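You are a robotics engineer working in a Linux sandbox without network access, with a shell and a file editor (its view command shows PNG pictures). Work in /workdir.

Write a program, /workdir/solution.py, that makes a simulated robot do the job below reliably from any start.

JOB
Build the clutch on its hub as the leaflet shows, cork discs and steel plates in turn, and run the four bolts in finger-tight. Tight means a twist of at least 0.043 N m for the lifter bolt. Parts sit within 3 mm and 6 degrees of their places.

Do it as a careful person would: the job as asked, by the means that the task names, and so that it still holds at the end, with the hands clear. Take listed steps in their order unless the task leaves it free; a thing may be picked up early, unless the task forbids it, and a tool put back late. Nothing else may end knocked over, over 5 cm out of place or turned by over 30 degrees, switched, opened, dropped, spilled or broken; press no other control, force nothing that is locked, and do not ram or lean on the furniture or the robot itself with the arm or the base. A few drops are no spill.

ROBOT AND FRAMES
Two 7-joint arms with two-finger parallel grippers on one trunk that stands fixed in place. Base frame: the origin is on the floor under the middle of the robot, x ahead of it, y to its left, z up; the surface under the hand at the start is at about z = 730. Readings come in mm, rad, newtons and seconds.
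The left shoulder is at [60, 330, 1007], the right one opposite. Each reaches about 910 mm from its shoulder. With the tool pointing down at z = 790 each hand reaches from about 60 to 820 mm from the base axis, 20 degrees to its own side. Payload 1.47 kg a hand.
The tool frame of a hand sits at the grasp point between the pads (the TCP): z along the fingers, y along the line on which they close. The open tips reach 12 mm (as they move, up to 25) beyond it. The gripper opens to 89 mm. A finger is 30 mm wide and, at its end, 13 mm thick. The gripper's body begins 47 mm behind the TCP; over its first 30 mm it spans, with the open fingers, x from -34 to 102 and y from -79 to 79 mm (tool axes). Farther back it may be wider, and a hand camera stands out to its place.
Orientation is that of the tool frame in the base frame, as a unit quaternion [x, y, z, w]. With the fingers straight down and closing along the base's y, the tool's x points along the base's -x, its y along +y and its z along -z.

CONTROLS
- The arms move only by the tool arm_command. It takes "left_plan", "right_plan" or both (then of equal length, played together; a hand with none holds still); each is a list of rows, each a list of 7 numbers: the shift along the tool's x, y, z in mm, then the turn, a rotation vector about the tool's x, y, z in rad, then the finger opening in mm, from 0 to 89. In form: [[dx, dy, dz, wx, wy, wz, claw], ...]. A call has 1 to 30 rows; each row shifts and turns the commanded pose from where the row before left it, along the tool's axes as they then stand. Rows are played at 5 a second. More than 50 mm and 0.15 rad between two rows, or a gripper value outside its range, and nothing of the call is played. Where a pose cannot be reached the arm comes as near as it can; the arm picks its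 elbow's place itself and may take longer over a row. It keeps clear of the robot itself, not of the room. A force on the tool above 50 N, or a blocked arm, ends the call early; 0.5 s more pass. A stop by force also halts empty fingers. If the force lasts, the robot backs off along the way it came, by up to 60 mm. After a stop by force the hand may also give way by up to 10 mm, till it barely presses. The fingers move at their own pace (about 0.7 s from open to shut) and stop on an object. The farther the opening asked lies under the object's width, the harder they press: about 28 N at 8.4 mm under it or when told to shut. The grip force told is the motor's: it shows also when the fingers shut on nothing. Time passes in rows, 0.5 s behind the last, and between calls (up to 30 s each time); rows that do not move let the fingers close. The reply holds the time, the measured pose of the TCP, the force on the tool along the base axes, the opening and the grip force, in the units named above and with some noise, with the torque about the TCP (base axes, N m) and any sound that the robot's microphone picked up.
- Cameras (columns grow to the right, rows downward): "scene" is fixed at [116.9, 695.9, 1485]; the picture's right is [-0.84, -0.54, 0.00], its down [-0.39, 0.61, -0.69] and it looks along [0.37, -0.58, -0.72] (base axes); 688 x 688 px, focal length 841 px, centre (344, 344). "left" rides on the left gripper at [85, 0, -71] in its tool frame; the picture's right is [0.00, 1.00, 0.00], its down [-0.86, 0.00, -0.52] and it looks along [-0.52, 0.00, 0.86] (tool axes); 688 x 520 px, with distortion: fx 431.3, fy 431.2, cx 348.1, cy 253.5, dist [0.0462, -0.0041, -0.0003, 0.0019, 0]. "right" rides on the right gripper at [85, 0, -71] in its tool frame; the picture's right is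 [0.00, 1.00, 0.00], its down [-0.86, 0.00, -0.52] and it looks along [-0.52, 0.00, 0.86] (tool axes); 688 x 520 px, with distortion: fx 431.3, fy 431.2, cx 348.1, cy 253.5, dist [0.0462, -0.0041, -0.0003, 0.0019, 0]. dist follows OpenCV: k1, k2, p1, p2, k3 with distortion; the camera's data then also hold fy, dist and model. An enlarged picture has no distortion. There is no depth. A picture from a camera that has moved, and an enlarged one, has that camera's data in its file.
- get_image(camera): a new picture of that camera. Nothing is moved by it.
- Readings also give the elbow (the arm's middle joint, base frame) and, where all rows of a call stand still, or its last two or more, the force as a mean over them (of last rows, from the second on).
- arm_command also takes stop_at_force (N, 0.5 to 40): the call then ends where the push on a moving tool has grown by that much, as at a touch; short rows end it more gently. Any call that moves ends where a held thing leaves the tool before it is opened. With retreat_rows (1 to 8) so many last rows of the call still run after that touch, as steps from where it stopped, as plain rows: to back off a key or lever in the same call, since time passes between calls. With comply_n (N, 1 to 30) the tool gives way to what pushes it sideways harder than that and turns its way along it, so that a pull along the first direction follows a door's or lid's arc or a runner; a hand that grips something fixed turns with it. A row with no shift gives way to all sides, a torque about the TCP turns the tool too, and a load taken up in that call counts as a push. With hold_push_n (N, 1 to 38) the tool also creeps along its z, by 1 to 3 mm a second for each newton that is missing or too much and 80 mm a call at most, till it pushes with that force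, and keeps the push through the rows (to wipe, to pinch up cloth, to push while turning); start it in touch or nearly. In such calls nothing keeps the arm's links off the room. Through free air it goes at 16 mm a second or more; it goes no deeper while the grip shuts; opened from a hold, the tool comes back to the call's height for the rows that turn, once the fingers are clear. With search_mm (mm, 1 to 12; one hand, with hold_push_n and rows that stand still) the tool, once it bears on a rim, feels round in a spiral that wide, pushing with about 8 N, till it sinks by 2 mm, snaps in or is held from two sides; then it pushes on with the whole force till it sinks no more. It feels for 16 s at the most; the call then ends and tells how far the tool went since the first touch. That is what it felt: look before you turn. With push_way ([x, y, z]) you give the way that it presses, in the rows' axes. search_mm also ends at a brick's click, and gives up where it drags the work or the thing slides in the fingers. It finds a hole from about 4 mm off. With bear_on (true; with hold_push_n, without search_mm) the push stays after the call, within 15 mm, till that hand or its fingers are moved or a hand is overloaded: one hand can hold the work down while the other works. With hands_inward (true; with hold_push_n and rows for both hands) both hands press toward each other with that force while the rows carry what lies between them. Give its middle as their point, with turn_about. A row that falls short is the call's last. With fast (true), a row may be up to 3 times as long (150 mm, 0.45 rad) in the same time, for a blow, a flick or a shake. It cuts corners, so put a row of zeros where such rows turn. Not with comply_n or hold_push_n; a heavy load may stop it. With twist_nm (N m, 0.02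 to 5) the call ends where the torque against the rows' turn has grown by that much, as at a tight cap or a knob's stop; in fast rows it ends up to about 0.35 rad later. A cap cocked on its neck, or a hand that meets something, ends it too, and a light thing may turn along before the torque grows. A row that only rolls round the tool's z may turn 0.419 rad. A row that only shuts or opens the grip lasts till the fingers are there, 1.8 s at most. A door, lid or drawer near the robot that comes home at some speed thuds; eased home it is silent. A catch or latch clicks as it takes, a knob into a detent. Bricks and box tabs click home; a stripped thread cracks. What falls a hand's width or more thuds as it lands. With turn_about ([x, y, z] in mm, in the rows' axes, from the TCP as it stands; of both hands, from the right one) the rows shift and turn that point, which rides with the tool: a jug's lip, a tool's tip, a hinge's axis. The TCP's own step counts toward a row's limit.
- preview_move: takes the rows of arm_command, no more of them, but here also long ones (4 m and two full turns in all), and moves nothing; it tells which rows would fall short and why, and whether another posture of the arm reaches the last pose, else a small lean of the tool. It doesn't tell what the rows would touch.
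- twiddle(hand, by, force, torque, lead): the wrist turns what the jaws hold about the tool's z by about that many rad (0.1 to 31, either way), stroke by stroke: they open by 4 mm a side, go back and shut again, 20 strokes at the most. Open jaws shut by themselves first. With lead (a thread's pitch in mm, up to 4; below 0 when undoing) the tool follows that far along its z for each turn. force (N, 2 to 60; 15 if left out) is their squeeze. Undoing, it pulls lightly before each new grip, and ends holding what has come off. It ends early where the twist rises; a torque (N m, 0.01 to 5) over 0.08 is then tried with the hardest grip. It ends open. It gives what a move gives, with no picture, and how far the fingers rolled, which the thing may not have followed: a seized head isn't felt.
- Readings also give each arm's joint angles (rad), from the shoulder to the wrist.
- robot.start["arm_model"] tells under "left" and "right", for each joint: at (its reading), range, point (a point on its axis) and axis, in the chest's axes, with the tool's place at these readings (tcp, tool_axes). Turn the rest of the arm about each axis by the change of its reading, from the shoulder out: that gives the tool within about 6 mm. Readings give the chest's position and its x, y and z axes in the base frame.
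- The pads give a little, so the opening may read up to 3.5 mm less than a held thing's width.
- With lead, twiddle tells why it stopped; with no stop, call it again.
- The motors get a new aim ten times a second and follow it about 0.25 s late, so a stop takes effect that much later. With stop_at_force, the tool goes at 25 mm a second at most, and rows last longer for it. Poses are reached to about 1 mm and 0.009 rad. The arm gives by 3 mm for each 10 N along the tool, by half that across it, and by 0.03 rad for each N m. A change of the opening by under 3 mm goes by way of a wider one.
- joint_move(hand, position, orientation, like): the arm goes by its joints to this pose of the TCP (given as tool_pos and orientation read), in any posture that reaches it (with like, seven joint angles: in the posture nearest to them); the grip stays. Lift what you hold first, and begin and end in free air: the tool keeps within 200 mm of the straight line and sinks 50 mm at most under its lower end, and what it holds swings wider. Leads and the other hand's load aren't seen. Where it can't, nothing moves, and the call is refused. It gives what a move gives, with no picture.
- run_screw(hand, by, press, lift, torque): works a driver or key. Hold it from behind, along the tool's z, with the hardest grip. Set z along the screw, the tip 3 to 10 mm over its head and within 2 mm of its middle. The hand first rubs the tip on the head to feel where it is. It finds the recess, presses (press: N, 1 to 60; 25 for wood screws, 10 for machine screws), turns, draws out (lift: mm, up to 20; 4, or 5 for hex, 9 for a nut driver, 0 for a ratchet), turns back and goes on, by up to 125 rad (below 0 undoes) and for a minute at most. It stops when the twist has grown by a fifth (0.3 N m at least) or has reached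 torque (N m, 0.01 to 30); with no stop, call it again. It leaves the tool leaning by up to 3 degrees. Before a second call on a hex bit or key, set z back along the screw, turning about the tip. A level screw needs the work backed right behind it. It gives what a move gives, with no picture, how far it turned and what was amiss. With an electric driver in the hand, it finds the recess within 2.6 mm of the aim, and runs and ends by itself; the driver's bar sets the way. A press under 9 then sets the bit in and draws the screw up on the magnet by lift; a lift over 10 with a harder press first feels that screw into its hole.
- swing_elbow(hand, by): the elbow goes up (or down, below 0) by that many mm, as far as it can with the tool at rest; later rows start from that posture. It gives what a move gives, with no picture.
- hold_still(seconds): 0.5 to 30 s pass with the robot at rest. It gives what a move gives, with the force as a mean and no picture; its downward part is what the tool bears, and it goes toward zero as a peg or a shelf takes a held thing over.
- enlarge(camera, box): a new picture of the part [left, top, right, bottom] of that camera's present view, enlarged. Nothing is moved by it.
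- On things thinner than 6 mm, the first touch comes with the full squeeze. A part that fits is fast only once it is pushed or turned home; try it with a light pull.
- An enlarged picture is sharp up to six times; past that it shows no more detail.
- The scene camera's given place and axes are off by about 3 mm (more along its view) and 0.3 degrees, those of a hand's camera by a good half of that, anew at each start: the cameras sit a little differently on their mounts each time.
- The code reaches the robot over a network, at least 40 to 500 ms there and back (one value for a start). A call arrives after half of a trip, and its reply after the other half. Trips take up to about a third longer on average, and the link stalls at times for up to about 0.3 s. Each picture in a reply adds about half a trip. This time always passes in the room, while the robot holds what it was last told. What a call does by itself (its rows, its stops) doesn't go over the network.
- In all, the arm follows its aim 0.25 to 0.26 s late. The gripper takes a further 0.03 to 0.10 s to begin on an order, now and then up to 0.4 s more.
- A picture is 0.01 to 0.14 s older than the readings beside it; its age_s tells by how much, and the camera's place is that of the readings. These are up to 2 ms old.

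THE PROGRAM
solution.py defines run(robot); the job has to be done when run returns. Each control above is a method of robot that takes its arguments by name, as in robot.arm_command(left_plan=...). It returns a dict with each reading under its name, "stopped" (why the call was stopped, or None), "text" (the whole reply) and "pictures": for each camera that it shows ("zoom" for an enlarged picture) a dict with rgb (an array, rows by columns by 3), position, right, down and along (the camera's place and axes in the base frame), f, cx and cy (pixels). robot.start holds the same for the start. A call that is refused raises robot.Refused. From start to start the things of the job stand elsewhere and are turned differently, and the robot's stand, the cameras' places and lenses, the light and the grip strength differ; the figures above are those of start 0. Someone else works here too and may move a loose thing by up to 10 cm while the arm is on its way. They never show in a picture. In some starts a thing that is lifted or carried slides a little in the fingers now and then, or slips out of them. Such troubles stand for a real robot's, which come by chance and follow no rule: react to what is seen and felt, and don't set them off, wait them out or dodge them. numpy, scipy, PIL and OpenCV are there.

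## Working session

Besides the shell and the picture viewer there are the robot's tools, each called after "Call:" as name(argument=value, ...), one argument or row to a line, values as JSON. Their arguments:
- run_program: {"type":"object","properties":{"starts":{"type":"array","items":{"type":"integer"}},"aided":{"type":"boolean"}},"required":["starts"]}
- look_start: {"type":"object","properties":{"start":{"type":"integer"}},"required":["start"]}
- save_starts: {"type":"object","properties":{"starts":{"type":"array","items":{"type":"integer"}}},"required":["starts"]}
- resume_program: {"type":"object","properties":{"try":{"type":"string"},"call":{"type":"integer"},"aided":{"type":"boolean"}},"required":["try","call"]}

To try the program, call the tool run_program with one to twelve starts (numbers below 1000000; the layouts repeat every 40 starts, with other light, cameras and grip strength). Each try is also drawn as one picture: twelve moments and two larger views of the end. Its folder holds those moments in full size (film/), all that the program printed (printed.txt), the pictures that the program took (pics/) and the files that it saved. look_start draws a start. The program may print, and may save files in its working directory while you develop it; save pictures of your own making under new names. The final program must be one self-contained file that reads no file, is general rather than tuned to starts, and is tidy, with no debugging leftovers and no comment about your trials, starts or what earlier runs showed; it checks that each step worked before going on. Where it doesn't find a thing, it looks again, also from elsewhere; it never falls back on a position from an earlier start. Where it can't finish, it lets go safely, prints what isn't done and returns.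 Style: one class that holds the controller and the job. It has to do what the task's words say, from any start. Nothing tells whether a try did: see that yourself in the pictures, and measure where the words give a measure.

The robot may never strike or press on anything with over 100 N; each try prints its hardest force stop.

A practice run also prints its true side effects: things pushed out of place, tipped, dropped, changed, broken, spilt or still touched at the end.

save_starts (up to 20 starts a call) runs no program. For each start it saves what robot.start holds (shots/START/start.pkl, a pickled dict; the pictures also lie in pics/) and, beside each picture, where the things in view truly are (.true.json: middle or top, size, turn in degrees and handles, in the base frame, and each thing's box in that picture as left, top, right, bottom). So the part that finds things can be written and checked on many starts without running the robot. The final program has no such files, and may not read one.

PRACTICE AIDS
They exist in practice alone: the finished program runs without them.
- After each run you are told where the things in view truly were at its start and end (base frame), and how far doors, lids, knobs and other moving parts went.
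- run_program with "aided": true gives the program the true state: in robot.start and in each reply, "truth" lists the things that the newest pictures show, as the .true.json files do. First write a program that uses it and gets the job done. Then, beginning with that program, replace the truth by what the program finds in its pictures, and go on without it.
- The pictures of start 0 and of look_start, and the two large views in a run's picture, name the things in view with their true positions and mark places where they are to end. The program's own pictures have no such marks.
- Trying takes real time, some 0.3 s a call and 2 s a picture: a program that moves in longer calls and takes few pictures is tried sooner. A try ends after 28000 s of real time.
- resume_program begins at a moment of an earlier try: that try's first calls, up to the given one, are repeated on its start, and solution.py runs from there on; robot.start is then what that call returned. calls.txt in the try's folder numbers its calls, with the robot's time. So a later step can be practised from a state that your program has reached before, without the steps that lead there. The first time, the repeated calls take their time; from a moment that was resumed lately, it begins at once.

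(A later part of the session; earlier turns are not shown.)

Call:
run_program(
  starts=[81,83,86,87,88,89,90,91,98,23,20,71],
)

```text
start 81: the program ran to its end; ended at 488 s after 287 calls; force stops 0; side effects: none; picture: runs/063_start81/film.png
truly, at the start (base frame, mm): cork clutch disc middle [495.0, 381.0, 741.0], turned 31.0 degrees; steel clutch plate middle [439.0, -312.0, 739.0], turned -18.0 degrees; cork clutch disc middle [684.0, 368.0, 742.0], turned -111.0 degrees; steel clutch plate middle [727.0, -372.0, 740.0], turned -78.0 degrees; cork clutch disc middle [584.0, 283.0, 743.0], turned -70.0 degrees; steel clutch plate middle [439.0, -233.0, 739.0], turned -51.0 degrees; cork clutch disc middle [706.0, 202.0, 741.0], turned 146.0 degrees; gold pressure plate middle [556.0, -282.0, 749.0], turned -129.0 degrees; blue coil spring middle [611.0, -79.0, 738.0], turned 89.0 degrees; blue coil spring middle [510.0, 15.0, 749.0], turned -20.0 degrees; blue coil spring middle [512.0, 72.0, 741.0], turned 9.0 degrees; blue coil spring middle [765.0, -208.0, 741.0], turned -126.0 degrees; star plate middle [454.0, 157.0, 747.0], turned -179.0 degrees; lifter bolt middle [418.0, -52.0, 741.0], turned 162.0 degrees; lifter bolt middle [555.0, 72.0, 741.0], turned 14.0 degrees; lifter bolt middle [428.0, -89.0, 741.0], turned 87.0 degrees
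truly, at the end (base frame, mm): cork clutch disc middle [495.0, 381.0, 741.0], turned 31.0 degrees; steel clutch plate middle [439.0, -312.0, 739.0], turned -18.0 degrees; cork clutch disc middle [684.0, 368.0, 742.0], turned -111.0 degrees; steel clutch plate middle [727.0, -372.0, 740.0], turned -78.0 degrees; cork clutch disc middle [584.0, 283.0, 743.0], turned -70.0 degrees; steel clutch plate middle [439.0, -233.0, 739.0], turned -51.0 degrees; cork clutch disc middle [706.0, 202.0, 741.0], turned 146.0 degrees; gold pressure plate middle [556.0, -282.0, 749.0], turned -129.0 degrees; blue coil spring middle [611.0, -79.0, 738.0], turned 89.0 degrees; blue coil spring middle [695.0, 8.0, 747.0], turned 5.0 degrees; blue coil spring middle [552.0, 169.0, 746.0], turned 10.0 degrees; blue coil spring middle [765.0, -208.0, 741.0], turned -126.0 degrees; star plate middle [454.0, 157.0, 747.0], turned -179.0 degrees; lifter bolt middle [418.0, -52.0, 741.0], turned 162.0 degrees; lifter bolt middle [555.0, 72.0, 741.0], turned 14.0 degrees; lifter bolt middle [558.0, -69.0, 745.0], turned -32.0 degrees
Not done: test.

start 83: the program ran to its end; ended at 395 s after 343 calls; force stops 0; side effects: none; picture: runs/063_start83/film.png
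truly, at the start (base frame, mm): cork clutch disc middle [406.0, 358.0, 738.0], turned -126.0 degrees; steel clutch plate middle [344.0, 1.0, 737.0], turned 56.0 degrees; cork clutch disc middle [316.0, 153.0, 741.0], turned -10.0 degrees; steel clutch plate middle [555.0, -438.0, 741.0], turned 13.0 degrees; cork clutch disc middle [309.0, -21.0, 739.0], turned 81.0 degrees; steel clutch plate middle [376.0, -467.0, 740.0], turned -121.0 degrees; cork clutch disc middle [512.0, 123.0, 744.0], turned -49.0 degrees; gold pressure plate middle [384.0, -310.0, 749.0], turned -24.0 degrees; blue coil spring middle [468.0, -137.0, 741.0], turned 44.0 degrees; blue coil spring middle [626.0, -205.0, 741.0], turned 70.0 degrees; blue coil spring middle [619.0, 93.0, 741.0], turned -12.0 degrees; blue coil spring middle [539.0, -35.0, 747.0], turned -131.0 degrees; star plate middle [539.0, -254.0, 746.0], turned -4.0 degrees; lifter bolt middle [633.0, 200.0, 741.0], turned 17.0 degrees; lifter bolt middle [478.0, -48.0, 741.0], turned -142.0 degrees; lifter bolt middle [342.0, -176.0, 740.0], turned -57.0 degrees
truly, at the end (base frame, mm): cork clutch disc middle [406.0, 358.0, 738.0], turned -126.0 degrees; steel clutch plate middle [344.0, 1.0, 737.0], turned 56.0 degrees; cork clutch disc middle [316.0, 153.0, 741.0], turned -10.0 degrees; steel clutch plate middle [555.0, -438.0, 741.0], turned 13.0 degrees; cork clutch disc middle [309.0, -21.0, 739.0], turned 81.0 degrees; steel clutch plate middle [376.0, -467.0, 740.0], turned -121.0 degrees; cork clutch disc middle [512.0, 123.0, 744.0], turned -49.0 degrees; gold pressure plate middle [384.0, -310.0, 749.0], turned -24.0 degrees; blue coil spring middle [468.0, -137.0, 741.0], turned 44.0 degrees; blue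 coil spring middle [626.0, -205.0, 741.0], turned 70.0 degrees; blue coil spring middle [619.0, 93.0, 741.0], turned -12.0 degrees; blue coil spring middle [535.0, -32.0, 747.0], turned -132.0 degrees; star plate middle [539.0, -254.0, 746.0], turned -4.0 degrees; lifter bolt middle [633.0, 200.0, 741.0], turned 17.0 degrees; lifter bolt middle [478.0, -48.0, 741.0], turned -142.0 degrees; lifter bolt middle [560.0, -128.0, 742.0], turned 28.0 degrees
Not done: test.

start 86: the program ran to its end; ended at 476 s after 313 calls; force stops 0; side effects: none; picture: runs/063_start86/film.png
truly, at the start (base frame, mm): cork clutch disc middle [554.0, 251.0, 744.0], turned -32.0 degrees; steel clutch plate middle [602.0, -233.0, 744.0], turned -151.0 degrees; cork clutch disc middle [448.0, 148.0, 740.0], turned 36.0 degrees; steel clutch plate middle [679.0, -242.0, 745.0], turned 14.0 degrees; cork clutch disc middle [643.0, 384.0, 739.0], turned 126.0 degrees; steel clutch plate middle [735.0, -219.0, 742.0], turned 9.0 degrees; cork clutch disc middle [638.0, 129.0, 743.0], turned -134.0 degrees; gold pressure plate middle [724.0, -445.0, 745.0], turned 52.0 degrees; blue coil spring middle [602.0, -89.0, 741.0], turned -5.0 degrees; blue coil spring middle [546.0, -60.0, 749.0], turned 112.0 degrees; blue coil spring middle [522.0, 64.0, 738.0], turned -180.0 degrees; blue coil spring middle [766.0, -54.0, 747.0], turned -44.0 degrees; star plate middle [569.0, -276.0, 748.0], turned 64.0 degrees; lifter bolt middle [751.0, 63.0, 746.0], turned -104.0 degrees; lifter bolt middle [506.0, -85.0, 749.0], turned -131.0 degrees; lifter bolt middle [460.0, -117.0, 741.0], turned 76.0 degrees
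truly, at the end (base frame, mm): cork clutch disc middle [554.0, 251.0, 744.0], turned -32.0 degrees; steel clutch plate middle [602.0, -233.0, 744.0], turned -151.0 degrees; cork clutch disc middle [448.0, 148.0, 740.0], turned 36.0 degrees; steel clutch plate middle [679.0, -242.0, 745.0], turned 14.0 degrees; cork clutch disc middle [643.0, 384.0, 739.0], turned 126.0 degrees; steel clutch plate middle [735.0, -219.0, 742.0], turned 9.0 degrees; cork clutch disc middle [638.0, 129.0, 743.0], turned -134.0 degrees; gold pressure plate middle [724.0, -445.0, 745.0], turned 52.0 degrees; blue coil spring middle [602.0, -89.0, 741.0], turned -5.0 degrees; blue coil spring middle [522.0, 64.0, 738.0], turned -180.0 degrees; blue coil spring middle [766.0, -54.0, 747.0], turned -44.0 degrees; star plate middle [569.0, -276.0, 748.0], turned 64.0 degrees; lifter bolt middle [751.0, 63.0, 746.0], turned -104.0 degrees; lifter bolt middle [694.0, -8.0, 746.0], turned 180.0 degrees; lifter bolt middle [486.0, -248.0, 745.0], turned 60.0 degrees; lifter bolt middle [507.0, -347.0, 741.0], turned 25.0 degrees
Not done: test.

start 87: the program ran to its end; ended at 449 s after 300 calls; force stops 0; side effects: none; picture: runs/063_start87/film.png
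truly, at the start (base frame, mm): cork clutch disc middle [451.0, 362.0, 739.0], turned 120.0 degrees; steel clutch plate middle [404.0, -199.0, 738.0], turned 45.0 degrees; cork clutch disc middle [494.0, -188.0, 742.0], turned -138.0 degrees; steel clutch plate middle [508.0, -165.0, 744.0], turned -14.0 degrees; cork clutch disc middle [548.0, 189.0, 743.0], turned -120.0 degrees; steel clutch plate middle [628.0, -375.0, 743.0], turned -5.0 degrees; cork clutch disc middle [411.0, -9.0, 737.0], turned -93.0 degrees; gold pressure plate middle [408.0, -326.0, 747.0], turned 75.0 degrees; blue coil spring middle [738.0, 205.0, 741.0], turned -123.0 degrees; blue coil spring middle [500.0, -28.0, 749.0], turned 31.0 degrees; blue coil spring middle [501.0, 41.0, 741.0], turned 148.0 degrees; blue coil spring middle [558.0, 4.0, 741.0], turned 93.0 degrees; star plate middle [575.0, -470.0, 742.0], turned -169.0 degrees; lifter bolt middle [544.0, 45.0, 741.0], turned 150.0 degrees; lifter bolt middle [753.0, -166.0, 741.0], turned 125.0 degrees; lifter bolt middle [707.0, 120.0, 741.0], turned 148.0 degrees
truly, at the end (base frame, mm): cork clutch disc middle [451.0, 362.0, 739.0], turned 120.0 degrees; steel clutch plate middle [404.0, -199.0, 738.0], turned 45.0 degrees; cork clutch disc middle [494.0, -188.0, 742.0], turned -137.0 degrees; steel clutch plate middle [509.0, -165.0, 744.0], turned -14.0 degrees; cork clutch disc middle [548.0, 189.0, 743.0], turned -120.0 degrees; steel clutch plate middle [628.0, -375.0, 743.0], turned -5.0 degrees; cork clutch disc middle [386.0, 6.0, 738.0], turned -68.0 degrees; gold pressure plate middle [408.0, -326.0, 747.0], turned 75.0 degrees; blue coil spring middle [738.0, 205.0, 741.0], turned -123.0 degrees; blue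 coil spring middle [438.0, 136.0, 746.0], turned 47.0 degrees; blue coil spring middle [501.0, 41.0, 741.0], turned 148.0 degrees; blue coil spring middle [647.0, -41.0, 747.0], turned 78.0 degrees; star plate middle [575.0, -470.0, 742.0], turned -169.0 degrees; lifter bolt middle [544.0, 45.0, 741.0], turned 150.0 degrees; lifter bolt middle [753.0, -166.0, 741.0], turned 125.0 degrees; lifter bolt middle [707.0, 120.0, 741.0], turned 148.0 degrees
Not done: test.

start 88: the program ran to its end; ended at 385 s after 209 calls; force stops 0; side effects: none; picture: runs/063_start88/film.png
truly, at the start (base frame, mm): cork clutch disc middle [553.0, 146.0, 744.0], turned 45.0 degrees; steel clutch plate middle [293.0, -39.0, 738.0], turned 121.0 degrees; cork clutch disc middle [375.0, 208.0, 744.0], turned -26.0 degrees; steel clutch plate middle [340.0, -320.0, 744.0], turned 79.0 degrees; cork clutch disc middle [512.0, 266.0, 741.0], turned -45.0 degrees; steel clutch plate middle [533.0, -547.0, 738.0], turned 36.0 degrees; cork clutch disc middle [558.0, -3.0, 745.0], turned 33.0 degrees; gold pressure plate middle [370.0, -484.0, 749.0], turned -71.0 degrees; blue coil spring middle [462.0, -130.0, 738.0], turned -90.0 degrees; blue coil spring middle [627.0, -290.0, 741.0], turned 145.0 degrees; blue coil spring middle [289.0, -233.0, 741.0], turned 55.0 degrees; blue coil spring middle [607.0, -161.0, 747.0], turned -74.0 degrees; star plate middle [430.0, 9.0, 739.0], turned 110.0 degrees; lifter bolt middle [392.0, -172.0, 749.0], turned -9.0 degrees; lifter bolt middle [562.0, -106.0, 746.0], turned -135.0 degrees; lifter bolt middle [427.0, -48.0, 741.0], turned 133.0 degrees
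truly, at the end (base frame, mm): cork clutch disc middle [553.0, 146.0, 744.0], turned 45.0 degrees; steel clutch plate middle [293.0, -39.0, 738.0], turned 121.0 degrees; cork clutch disc middle [375.0, 208.0, 744.0], turned -26.0 degrees; steel clutch plate middle [340.0, -320.0, 744.0], turned 79.0 degrees; cork clutch disc middle [512.0, 266.0, 741.0], turned -45.0 degrees; steel clutch plate middle [533.0, -547.0, 738.0], turned 36.0 degrees; cork clutch disc middle [558.0, -3.0, 745.0], turned 33.0 degrees; gold pressure plate middle [370.0, -484.0, 749.0], turned -71.0 degrees; blue coil spring middle [335.0, 81.0, 743.0], turned 31.0 degrees; blue coil spring middle [627.0, -290.0, 741.0], turned 145.0 degrees; blue coil spring middle [289.0, -233.0, 741.0], turned 55.0 degrees; blue coil spring middle [607.0, -161.0, 747.0], turned -74.0 degrees; star plate middle [430.0, 9.0, 739.0], turned 110.0 degrees; lifter bolt middle [562.0, -106.0, 746.0], turned -135.0 degrees; lifter bolt middle [427.0, -48.0, 741.0], turned 133.0 degrees; lifter bolt middle [449.0, -112.0, 737.0], turned -5.0 degrees
Not done: test.

start 89: the program ran to its end; ended at 560 s after 394 calls; force stops 0; side effects: none; picture: runs/063_start89/film.png
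truly, at the start (base frame, mm): cork clutch disc middle [434.0, 156.0, 744.0], turned -90.0 degrees; steel clutch plate middle [393.0, -123.0, 740.0], turned 73.0 degrees; cork clutch disc middle [526.0, -100.0, 744.0], turned -179.0 degrees; steel clutch plate middle [456.0, -203.0, 744.0], turned 63.0 degrees; cork clutch disc middle [514.0, 403.0, 735.0], turned -53.0 degrees; steel clutch plate middle [585.0, -410.0, 741.0], turned -120.0 degrees; cork clutch disc middle [436.0, 302.0, 744.0], turned -134.0 degrees; gold pressure plate middle [413.0, -247.0, 751.0], turned 48.0 degrees; blue coil spring middle [507.0, 14.0, 738.0], turned -90.0 degrees; blue coil spring middle [447.0, 11.0, 749.0], turned 99.0 degrees; blue coil spring middle [408.0, 14.0, 749.0], turned 105.0 degrees; blue coil spring middle [703.0, 28.0, 741.0], turned -75.0 degrees; star plate middle [553.0, -445.0, 739.0], turned -147.0 degrees; lifter bolt middle [686.0, 244.0, 741.0], turned 126.0 degrees; lifter bolt middle [376.0, -30.0, 749.0], turned -103.0 degrees; lifter bolt middle [336.0, 3.0, 741.0], turned -140.0 degrees
truly, at the end (base frame, mm): cork clutch disc middle [434.0, 156.0, 744.0], turned -90.0 degrees; steel clutch plate middle [613.0, 103.0, 741.0], turned 117.0 degrees; cork clutch disc middle [525.0, -101.0, 744.0], turned 180.0 degrees; steel clutch plate middle [456.0, -203.0, 744.0], turned 63.0 degrees; cork clutch disc middle [514.0, 403.0, 735.0], turned -53.0 degrees; steel clutch plate middle [585.0, -410.0, 741.0], turned -120.0 degrees; cork clutch disc middle [436.0, 302.0, 744.0], turned -134.0 degrees; gold pressure plate middle [413.0, -247.0, 751.0], turned 48.0 degrees; blue coil spring middle [507.0, 14.0, 738.0], turned -90.0 degrees; blue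 coil spring middle [417.0, 37.0, 749.0], turned 95.0 degrees; blue coil spring middle [647.0, -72.0, 747.0], turned 147.0 degrees; blue coil spring middle [703.0, 28.0, 741.0], turned -75.0 degrees; star plate middle [553.0, -445.0, 739.0], turned -147.0 degrees; lifter bolt middle [686.0, 244.0, 741.0], turned 126.0 degrees; lifter bolt middle [605.0, -9.0, 744.0], turned -79.0 degrees; lifter bolt middle [336.0, 3.0, 741.0], turned -140.0 degrees
Not done: test.

start 90: the program ran to its end; ended at 327 s after 208 calls; force stops 0; side effects: none; picture: runs/063_start90/film.png
truly, at the start (base frame, mm): cork clutch disc middle [412.0, 331.0, 739.0], turned 160.0 degrees; steel clutch plate middle [303.0, -203.0, 743.0], turned 164.0 degrees; cork clutch disc middle [328.0, 69.0, 741.0], turned -18.0 degrees; steel clutch plate middle [343.0, -241.0, 740.0], turned 128.0 degrees; cork clutch disc middle [531.0, 346.0, 735.0], turned 150.0 degrees; steel clutch plate middle [331.0, -184.0, 742.0], turned -137.0 degrees; cork clutch disc middle [485.0, 187.0, 744.0], turned 1.0 degrees; gold pressure plate middle [409.0, -450.0, 749.0], turned 99.0 degrees; blue coil spring middle [635.0, 141.0, 741.0], turned 162.0 degrees; blue coil spring middle [335.0, -86.0, 749.0], turned -85.0 degrees; blue coil spring middle [654.0, -438.0, 741.0], turned -73.0 degrees; star plate middle [284.0, -270.0, 741.0], turned 75.0 degrees; lifter bolt middle [566.0, -100.0, 746.0], turned 79.0 degrees; lifter bolt middle [451.0, -171.0, 741.0], turned 76.0 degrees; lifter bolt middle [477.0, 13.0, 741.0], turned -144.0 degrees; lifter bolt middle [454.0, -119.0, 741.0], turned -99.0 degrees
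truly, at the end (base frame, mm): cork clutch disc middle [412.0, 331.0, 739.0], turned 160.0 degrees; steel clutch plate middle [303.0, -203.0, 743.0], turned 164.0 degrees; cork clutch disc middle [342.0, 137.0, 744.0], turned 0.0 degrees; steel clutch plate middle [343.0, -241.0, 740.0], turned 128.0 degrees; cork clutch disc middle [531.0, 346.0, 735.0], turned 150.0 degrees; steel clutch plate middle [331.0, -184.0, 742.0], turned -137.0 degrees; cork clutch disc middle [485.0, 187.0, 744.0], turned 1.0 degrees; gold pressure plate middle [409.0, -450.0, 749.0], turned 99.0 degrees; blue coil spring middle [635.0, 141.0, 741.0], turned 162.0 degrees; blue coil spring middle [518.0, -216.0, 746.0], turned -86.0 degrees; blue coil spring middle [456.0, -56.0, 738.0], turned -89.0 degrees; blue coil spring middle [654.0, -438.0, 741.0], turned -73.0 degrees; star plate middle [284.0, -270.0, 741.0], turned 75.0 degrees; lifter bolt middle [566.0, -100.0, 746.0], turned 79.0 degrees; lifter bolt middle [451.0, -171.0, 741.0], turned 76.0 degrees; lifter bolt middle [477.0, 13.0, 741.0], turned -144.0 degrees
Not done: test.

start 91: the program ran to its end; ended at 550 s after 318 calls; force stops 0; side effects: none; picture: runs/063_start91/film.png
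truly, at the start (base frame, mm): cork clutch disc middle [388.0, 379.0, 739.0], turned 6.0 degrees; steel clutch plate middle [291.0, -238.0, 738.0], turned 169.0 degrees; cork clutch disc middle [388.0, 125.0, 744.0], turned -157.0 degrees; steel clutch plate middle [551.0, -428.0, 744.0], turned -109.0 degrees; cork clutch disc middle [689.0, 218.0, 731.0], turned -93.0 degrees; steel clutch plate middle [310.0, -348.0, 738.0], turned -128.0 degrees; cork clutch disc middle [465.0, 263.0, 742.0], turned -168.0 degrees; gold pressure plate middle [416.0, -282.0, 749.0], turned -28.0 degrees; blue coil spring middle [382.0, -38.0, 749.0], turned -28.0 degrees; blue coil spring middle [429.0, -159.0, 741.0], turned 147.0 degrees; blue coil spring middle [639.0, -109.0, 741.0], turned -103.0 degrees; blue coil spring middle [627.0, 81.0, 741.0], turned 61.0 degrees; star plate middle [593.0, -239.0, 741.0], turned -10.0 degrees; lifter bolt middle [587.0, -20.0, 746.0], turned 134.0 degrees; lifter bolt middle [337.0, 45.0, 736.0], turned -11.0 degrees; ribbed drain board middle [448.0, -364.0, 736.0], turned -83.0 degrees
truly, at the end (base frame, mm): cork clutch disc middle [388.0, 379.0, 739.0], turned 6.0 degrees; steel clutch plate middle [291.0, -238.0, 738.0], turned 169.0 degrees; cork clutch disc middle [388.0, 125.0, 744.0], turned -157.0 degrees; steel clutch plate middle [551.0, -428.0, 744.0], turned -109.0 degrees; cork clutch disc middle [689.0, 218.0, 731.0], turned -93.0 degrees; cork clutch disc middle [465.0, 263.0, 742.0], turned -168.0 degrees; gold pressure plate middle [416.0, -282.0, 749.0], turned -28.0 degrees; blue coil spring middle [382.0, -38.0, 749.0], turned -28.0 degrees; blue coil spring middle [565.0, -153.0, 747.0], turned 134.0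 degrees; blue coil spring middle [639.0, -109.0, 741.0], turned -103.0 degrees; blue coil spring middle [627.0, 81.0, 741.0], turned 61.0 degrees; star plate middle [593.0, -239.0, 741.0], turned -10.0 degrees; lifter bolt middle [598.0, -23.0, 743.0], turned 73.0 degrees; lifter bolt middle [501.0, 56.0, 741.0], turned -15.0 degrees; lifter bolt middle [541.0, -68.0, 742.0], turned 65.0 degrees
Not done: test.

start 98: the program ran to its end; ended at 518 s after 284 calls; force stops 0; side effects: none; picture: runs/063_start98/film.png
truly, at the start (base frame, mm): cork clutch disc middle [308.0, 35.0, 740.0], turned 135.0 degrees; steel clutch plate middle [335.0, -365.0, 740.0], turned 82.0 degrees; cork clutch disc middle [342.0, 305.0, 744.0], turned 13.0 degrees; steel clutch plate middle [477.0, -462.0, 744.0], turned -146.0 degrees; cork clutch disc middle [401.0, 185.0, 743.0], turned -151.0 degrees; steel clutch plate middle [501.0, -401.0, 745.0], turned -33.0 degrees; cork clutch disc middle [534.0, 291.0, 744.0], turned -96.0 degrees; gold pressure plate middle [328.0, -281.0, 749.0], turned 148.0 degrees; blue coil spring middle [458.0, -12.0, 741.0], turned 126.0 degrees; blue coil spring middle [448.0, -157.0, 741.0], turned 9.0 degrees; blue coil spring middle [538.0, -98.0, 747.0], turned 97.0 degrees; blue coil spring middle [629.0, 97.0, 741.0], turned 4.0 degrees; star plate middle [495.0, -443.0, 751.0], turned -143.0 degrees; lifter bolt middle [635.0, 211.0, 741.0], turned -88.0 degrees; lifter bolt middle [424.0, 39.0, 741.0], turned -89.0 degrees; lifter bolt middle [633.0, -94.0, 741.0], turned 69.0 degrees
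truly, at the end (base frame, mm): cork clutch disc middle [308.0, 35.0, 740.0], turned 135.0 degrees; steel clutch plate middle [335.0, -365.0, 740.0], turned 82.0 degrees; cork clutch disc middle [342.0, 305.0, 744.0], turned 13.0 degrees; steel clutch plate middle [477.0, -462.0, 744.0], turned -146.0 degrees; cork clutch disc middle [401.0, 185.0, 743.0], turned -151.0 degrees; steel clutch plate middle [501.0, -401.0, 745.0], turned -33.0 degrees; cork clutch disc middle [534.0, 291.0, 744.0], turned -96.0 degrees; gold pressure plate middle [328.0, -281.0, 749.0], turned 148.0 degrees; blue coil spring middle [458.0, -12.0, 741.0], turned 126.0 degrees; blue coil spring middle [454.0, -215.0, 746.0], turned 9.0 degrees; blue coil spring middle [538.0, -98.0, 747.0], turned 97.0 degrees; blue coil spring middle [629.0, 97.0, 741.0], turned 4.0 degrees; star plate middle [495.0, -443.0, 751.0], turned -143.0 degrees; lifter bolt middle [635.0, 211.0, 741.0], turned -88.0 degrees; lifter bolt middle [424.0, 39.0, 741.0], turned -89.0 degrees; lifter bolt middle [633.0, -94.0, 741.0], turned 69.0 degrees
Not done: test.

start 23: the program ran to its end; ended at 474 s after 320 calls; force stops 0; side effects: none; picture: runs/063_start23/film.png
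truly, at the start (base frame, mm): cork clutch disc middle [648.0, 359.0, 739.0], turned 47.0 degrees; steel clutch plate middle [408.0, -401.0, 740.0], turned 136.0 degrees; cork clutch disc middle [387.0, 313.0, 744.0], turned 98.0 degrees; steel clutch plate middle [416.0, -379.0, 745.0], turned 17.0 degrees; cork clutch disc middle [516.0, 410.0, 735.0], turned -50.0 degrees; steel clutch plate middle [439.0, -256.0, 743.0], turned 135.0 degrees; cork clutch disc middle [554.0, 255.0, 744.0], turned 52.0 degrees; gold pressure plate middle [590.0, -318.0, 749.0], turned 95.0 degrees; blue coil spring middle [694.0, -28.0, 741.0], turned 147.0 degrees; blue coil spring middle [665.0, 158.0, 741.0], turned 39.0 degrees; blue coil spring middle [681.0, 112.0, 741.0], turned -170.0 degrees; blue coil spring middle [321.0, 41.0, 741.0], turned 106.0 degrees; star plate middle [487.0, -335.0, 745.0], turned -127.0 degrees; lifter bolt middle [321.0, 139.0, 741.0], turned -72.0 degrees; lifter bolt middle [339.0, 7.0, 740.0], turned 152.0 degrees; lifter bolt middle [395.0, -86.0, 749.0], turned -42.0 degrees
truly, at the end (base frame, mm): cork clutch disc middle [648.0, 359.0, 739.0], turned 47.0 degrees; steel clutch plate middle [408.0, -401.0, 740.0], turned 136.0 degrees; cork clutch disc middle [387.0, 313.0, 744.0], turned 98.0 degrees; steel clutch plate middle [416.0, -379.0, 745.0], turned 17.0 degrees; cork clutch disc middle [516.0, 410.0, 735.0], turned -50.0 degrees; steel clutch plate middle [439.0, -256.0, 743.0], turned 135.0 degrees; cork clutch disc middle [554.0, 255.0, 744.0], turned 52.0 degrees; gold pressure plate middle [590.0, -318.0, 749.0], turned 95.0 degrees; blue coil spring middle [694.0, -28.0, 741.0], turned 147.0 degrees; blue coil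 spring middle [665.0, 158.0, 741.0], turned 39.0 degrees; blue coil spring middle [681.0, 112.0, 741.0], turned -170.0 degrees; blue coil spring middle [321.0, 41.0, 741.0], turned 106.0 degrees; star plate middle [487.0, -335.0, 745.0], turned -127.0 degrees; lifter bolt middle [321.0, 139.0, 741.0], turned -72.0 degrees; lifter bolt middle [614.0, 24.0, 743.0], turned -122.0 degrees; lifter bolt middle [395.0, -86.0, 749.0], turned -42.0 degrees
Not done: test.

start 20: the program ran to its end; ended at 251 s after 181 calls; force stops 0; side effects: none; picture: runs/063_start20/film.png
truly, at the start (base frame, mm): cork clutch disc middle [270.0, 249.0, 741.0], turned 115.0 degrees; steel clutch plate middle [261.0, -503.0, 738.0], turned -147.0 degrees; cork clutch disc middle [308.0, 54.0, 744.0], turned 37.0 degrees; steel clutch plate middle [320.0, -395.0, 744.0], turned 147.0 degrees; cork clutch disc middle [448.0, 284.0, 741.0], turned -89.0 degrees; steel clutch plate middle [262.0, -450.0, 744.0], turned 16.0 degrees; cork clutch disc middle [509.0, 79.0, 744.0], turned 34.0 degrees; gold pressure plate middle [286.0, -466.0, 752.0], turned 145.0 degrees; blue coil spring middle [245.0, -228.0, 741.0], turned 178.0 degrees; blue coil spring middle [528.0, -63.0, 747.0], turned -140.0 degrees; blue coil spring middle [237.0, -90.0, 741.0], turned 127.0 degrees; blue coil spring middle [408.0, -96.0, 738.0], turned 89.0 degrees; star plate middle [433.0, -288.0, 747.0], turned 173.0 degrees; lifter bolt middle [367.0, -177.0, 749.0], turned 1.0 degrees; lifter bolt middle [576.0, -157.0, 741.0], turned 89.0 degrees; lifter bolt middle [408.0, -198.0, 736.0], turned 83.0 degrees
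truly, at the end (base frame, mm): cork clutch disc middle [270.0, 249.0, 741.0], turned 115.0 degrees; cork clutch disc middle [308.0, 54.0, 744.0], turned 37.0 degrees; steel clutch plate middle [320.0, -395.0, 744.0], turned 147.0 degrees; cork clutch disc middle [448.0, 284.0, 741.0], turned -89.0 degrees; cork clutch disc middle [509.0, 79.0, 744.0], turned 34.0 degrees; blue coil spring middle [529.0, -62.0, 747.0], turned -140.0 degrees; blue coil spring middle [237.0, -90.0, 741.0], turned 127.0 degrees; blue coil spring middle [408.0, -96.0, 738.0], turned 89.0 degrees; lifter bolt middle [535.0, -264.0, 745.0], turned 0.0 degrees; lifter bolt middle [576.0, -157.0, 741.0], turned 89.0 degrees; lifter bolt middle [493.0, -136.0, 742.0], turned 94.0 degrees
Not done: test.

start 71: the program ran to its end; ended at 282 s after 194 calls; force stops 0; side effects: none; picture: runs/063_start71/film.png
truly, at the start (base frame, mm): cork clutch disc middle [392.0, 259.0, 742.0], turned -46.0 degrees; steel clutch plate middle [621.0, -358.0, 738.0], turned -8.0 degrees; cork clutch disc middle [376.0, 100.0, 741.0], turned -110.0 degrees; steel clutch plate middle [535.0, -501.0, 744.0], turned -47.0 degrees; cork clutch disc middle [609.0, 290.0, 739.0], turned 93.0 degrees; steel clutch plate middle [623.0, -467.0, 740.0], turned 153.0 degrees; cork clutch disc middle [622.0, 79.0, 742.0], turned 176.0 degrees; gold pressure plate middle [445.0, -297.0, 749.0], turned -43.0 degrees; blue coil spring middle [393.0, -192.0, 749.0], turned 148.0 degrees; blue coil spring middle [470.0, -93.0, 749.0], turned 69.0 degrees; blue coil spring middle [503.0, -34.0, 741.0], turned -167.0 degrees; blue coil spring middle [399.0, -98.0, 749.0], turned -82.0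 degrees; star plate middle [377.0, -431.0, 746.0], turned -97.0 degrees; lifter bolt middle [510.0, -189.0, 741.0], turned -113.0 degrees; lifter bolt middle [681.0, -166.0, 741.0], turned -99.0 degrees; lifter bolt middle [542.0, -30.0, 746.0], turned -66.0 degrees
truly, at the end (base frame, mm): cork clutch disc middle [392.0, 259.0, 742.0], turned -46.0 degrees; steel clutch plate middle [621.0, -358.0, 738.0], turned -8.0 degrees; cork clutch disc middle [376.0, 100.0, 741.0], turned -110.0 degrees; steel clutch plate middle [535.0, -501.0, 744.0], turned -47.0 degrees; cork clutch disc middle [609.0, 290.0, 739.0], turned 93.0 degrees; steel clutch plate middle [623.0, -467.0, 740.0], turned 153.0 degrees; cork clutch disc middle [622.0, 79.0, 742.0], turned 176.0 degrees; gold pressure plate middle [445.0, -297.0, 749.0], turned -43.0 degrees; blue coil spring middle [393.0, -192.0, 749.0], turned 148.0 degrees; blue coil spring middle [502.0, 56.0, 746.0], turned 84.0 degrees; blue coil spring middle [599.0, -88.0, 747.0], turned 178.0 degrees; blue coil spring middle [444.0, -61.0, 749.0], turned -77.0 degrees; star plate middle [377.0, -431.0, 746.0], turned -97.0 degrees; lifter bolt middle [510.0, -189.0, 741.0], turned -113.0 degrees; lifter bolt middle [681.0, -166.0, 741.0], turned -99.0 degrees; lifter bolt middle [542.0, -30.0, 746.0], turned -66.0 degrees
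Not done: test.
```

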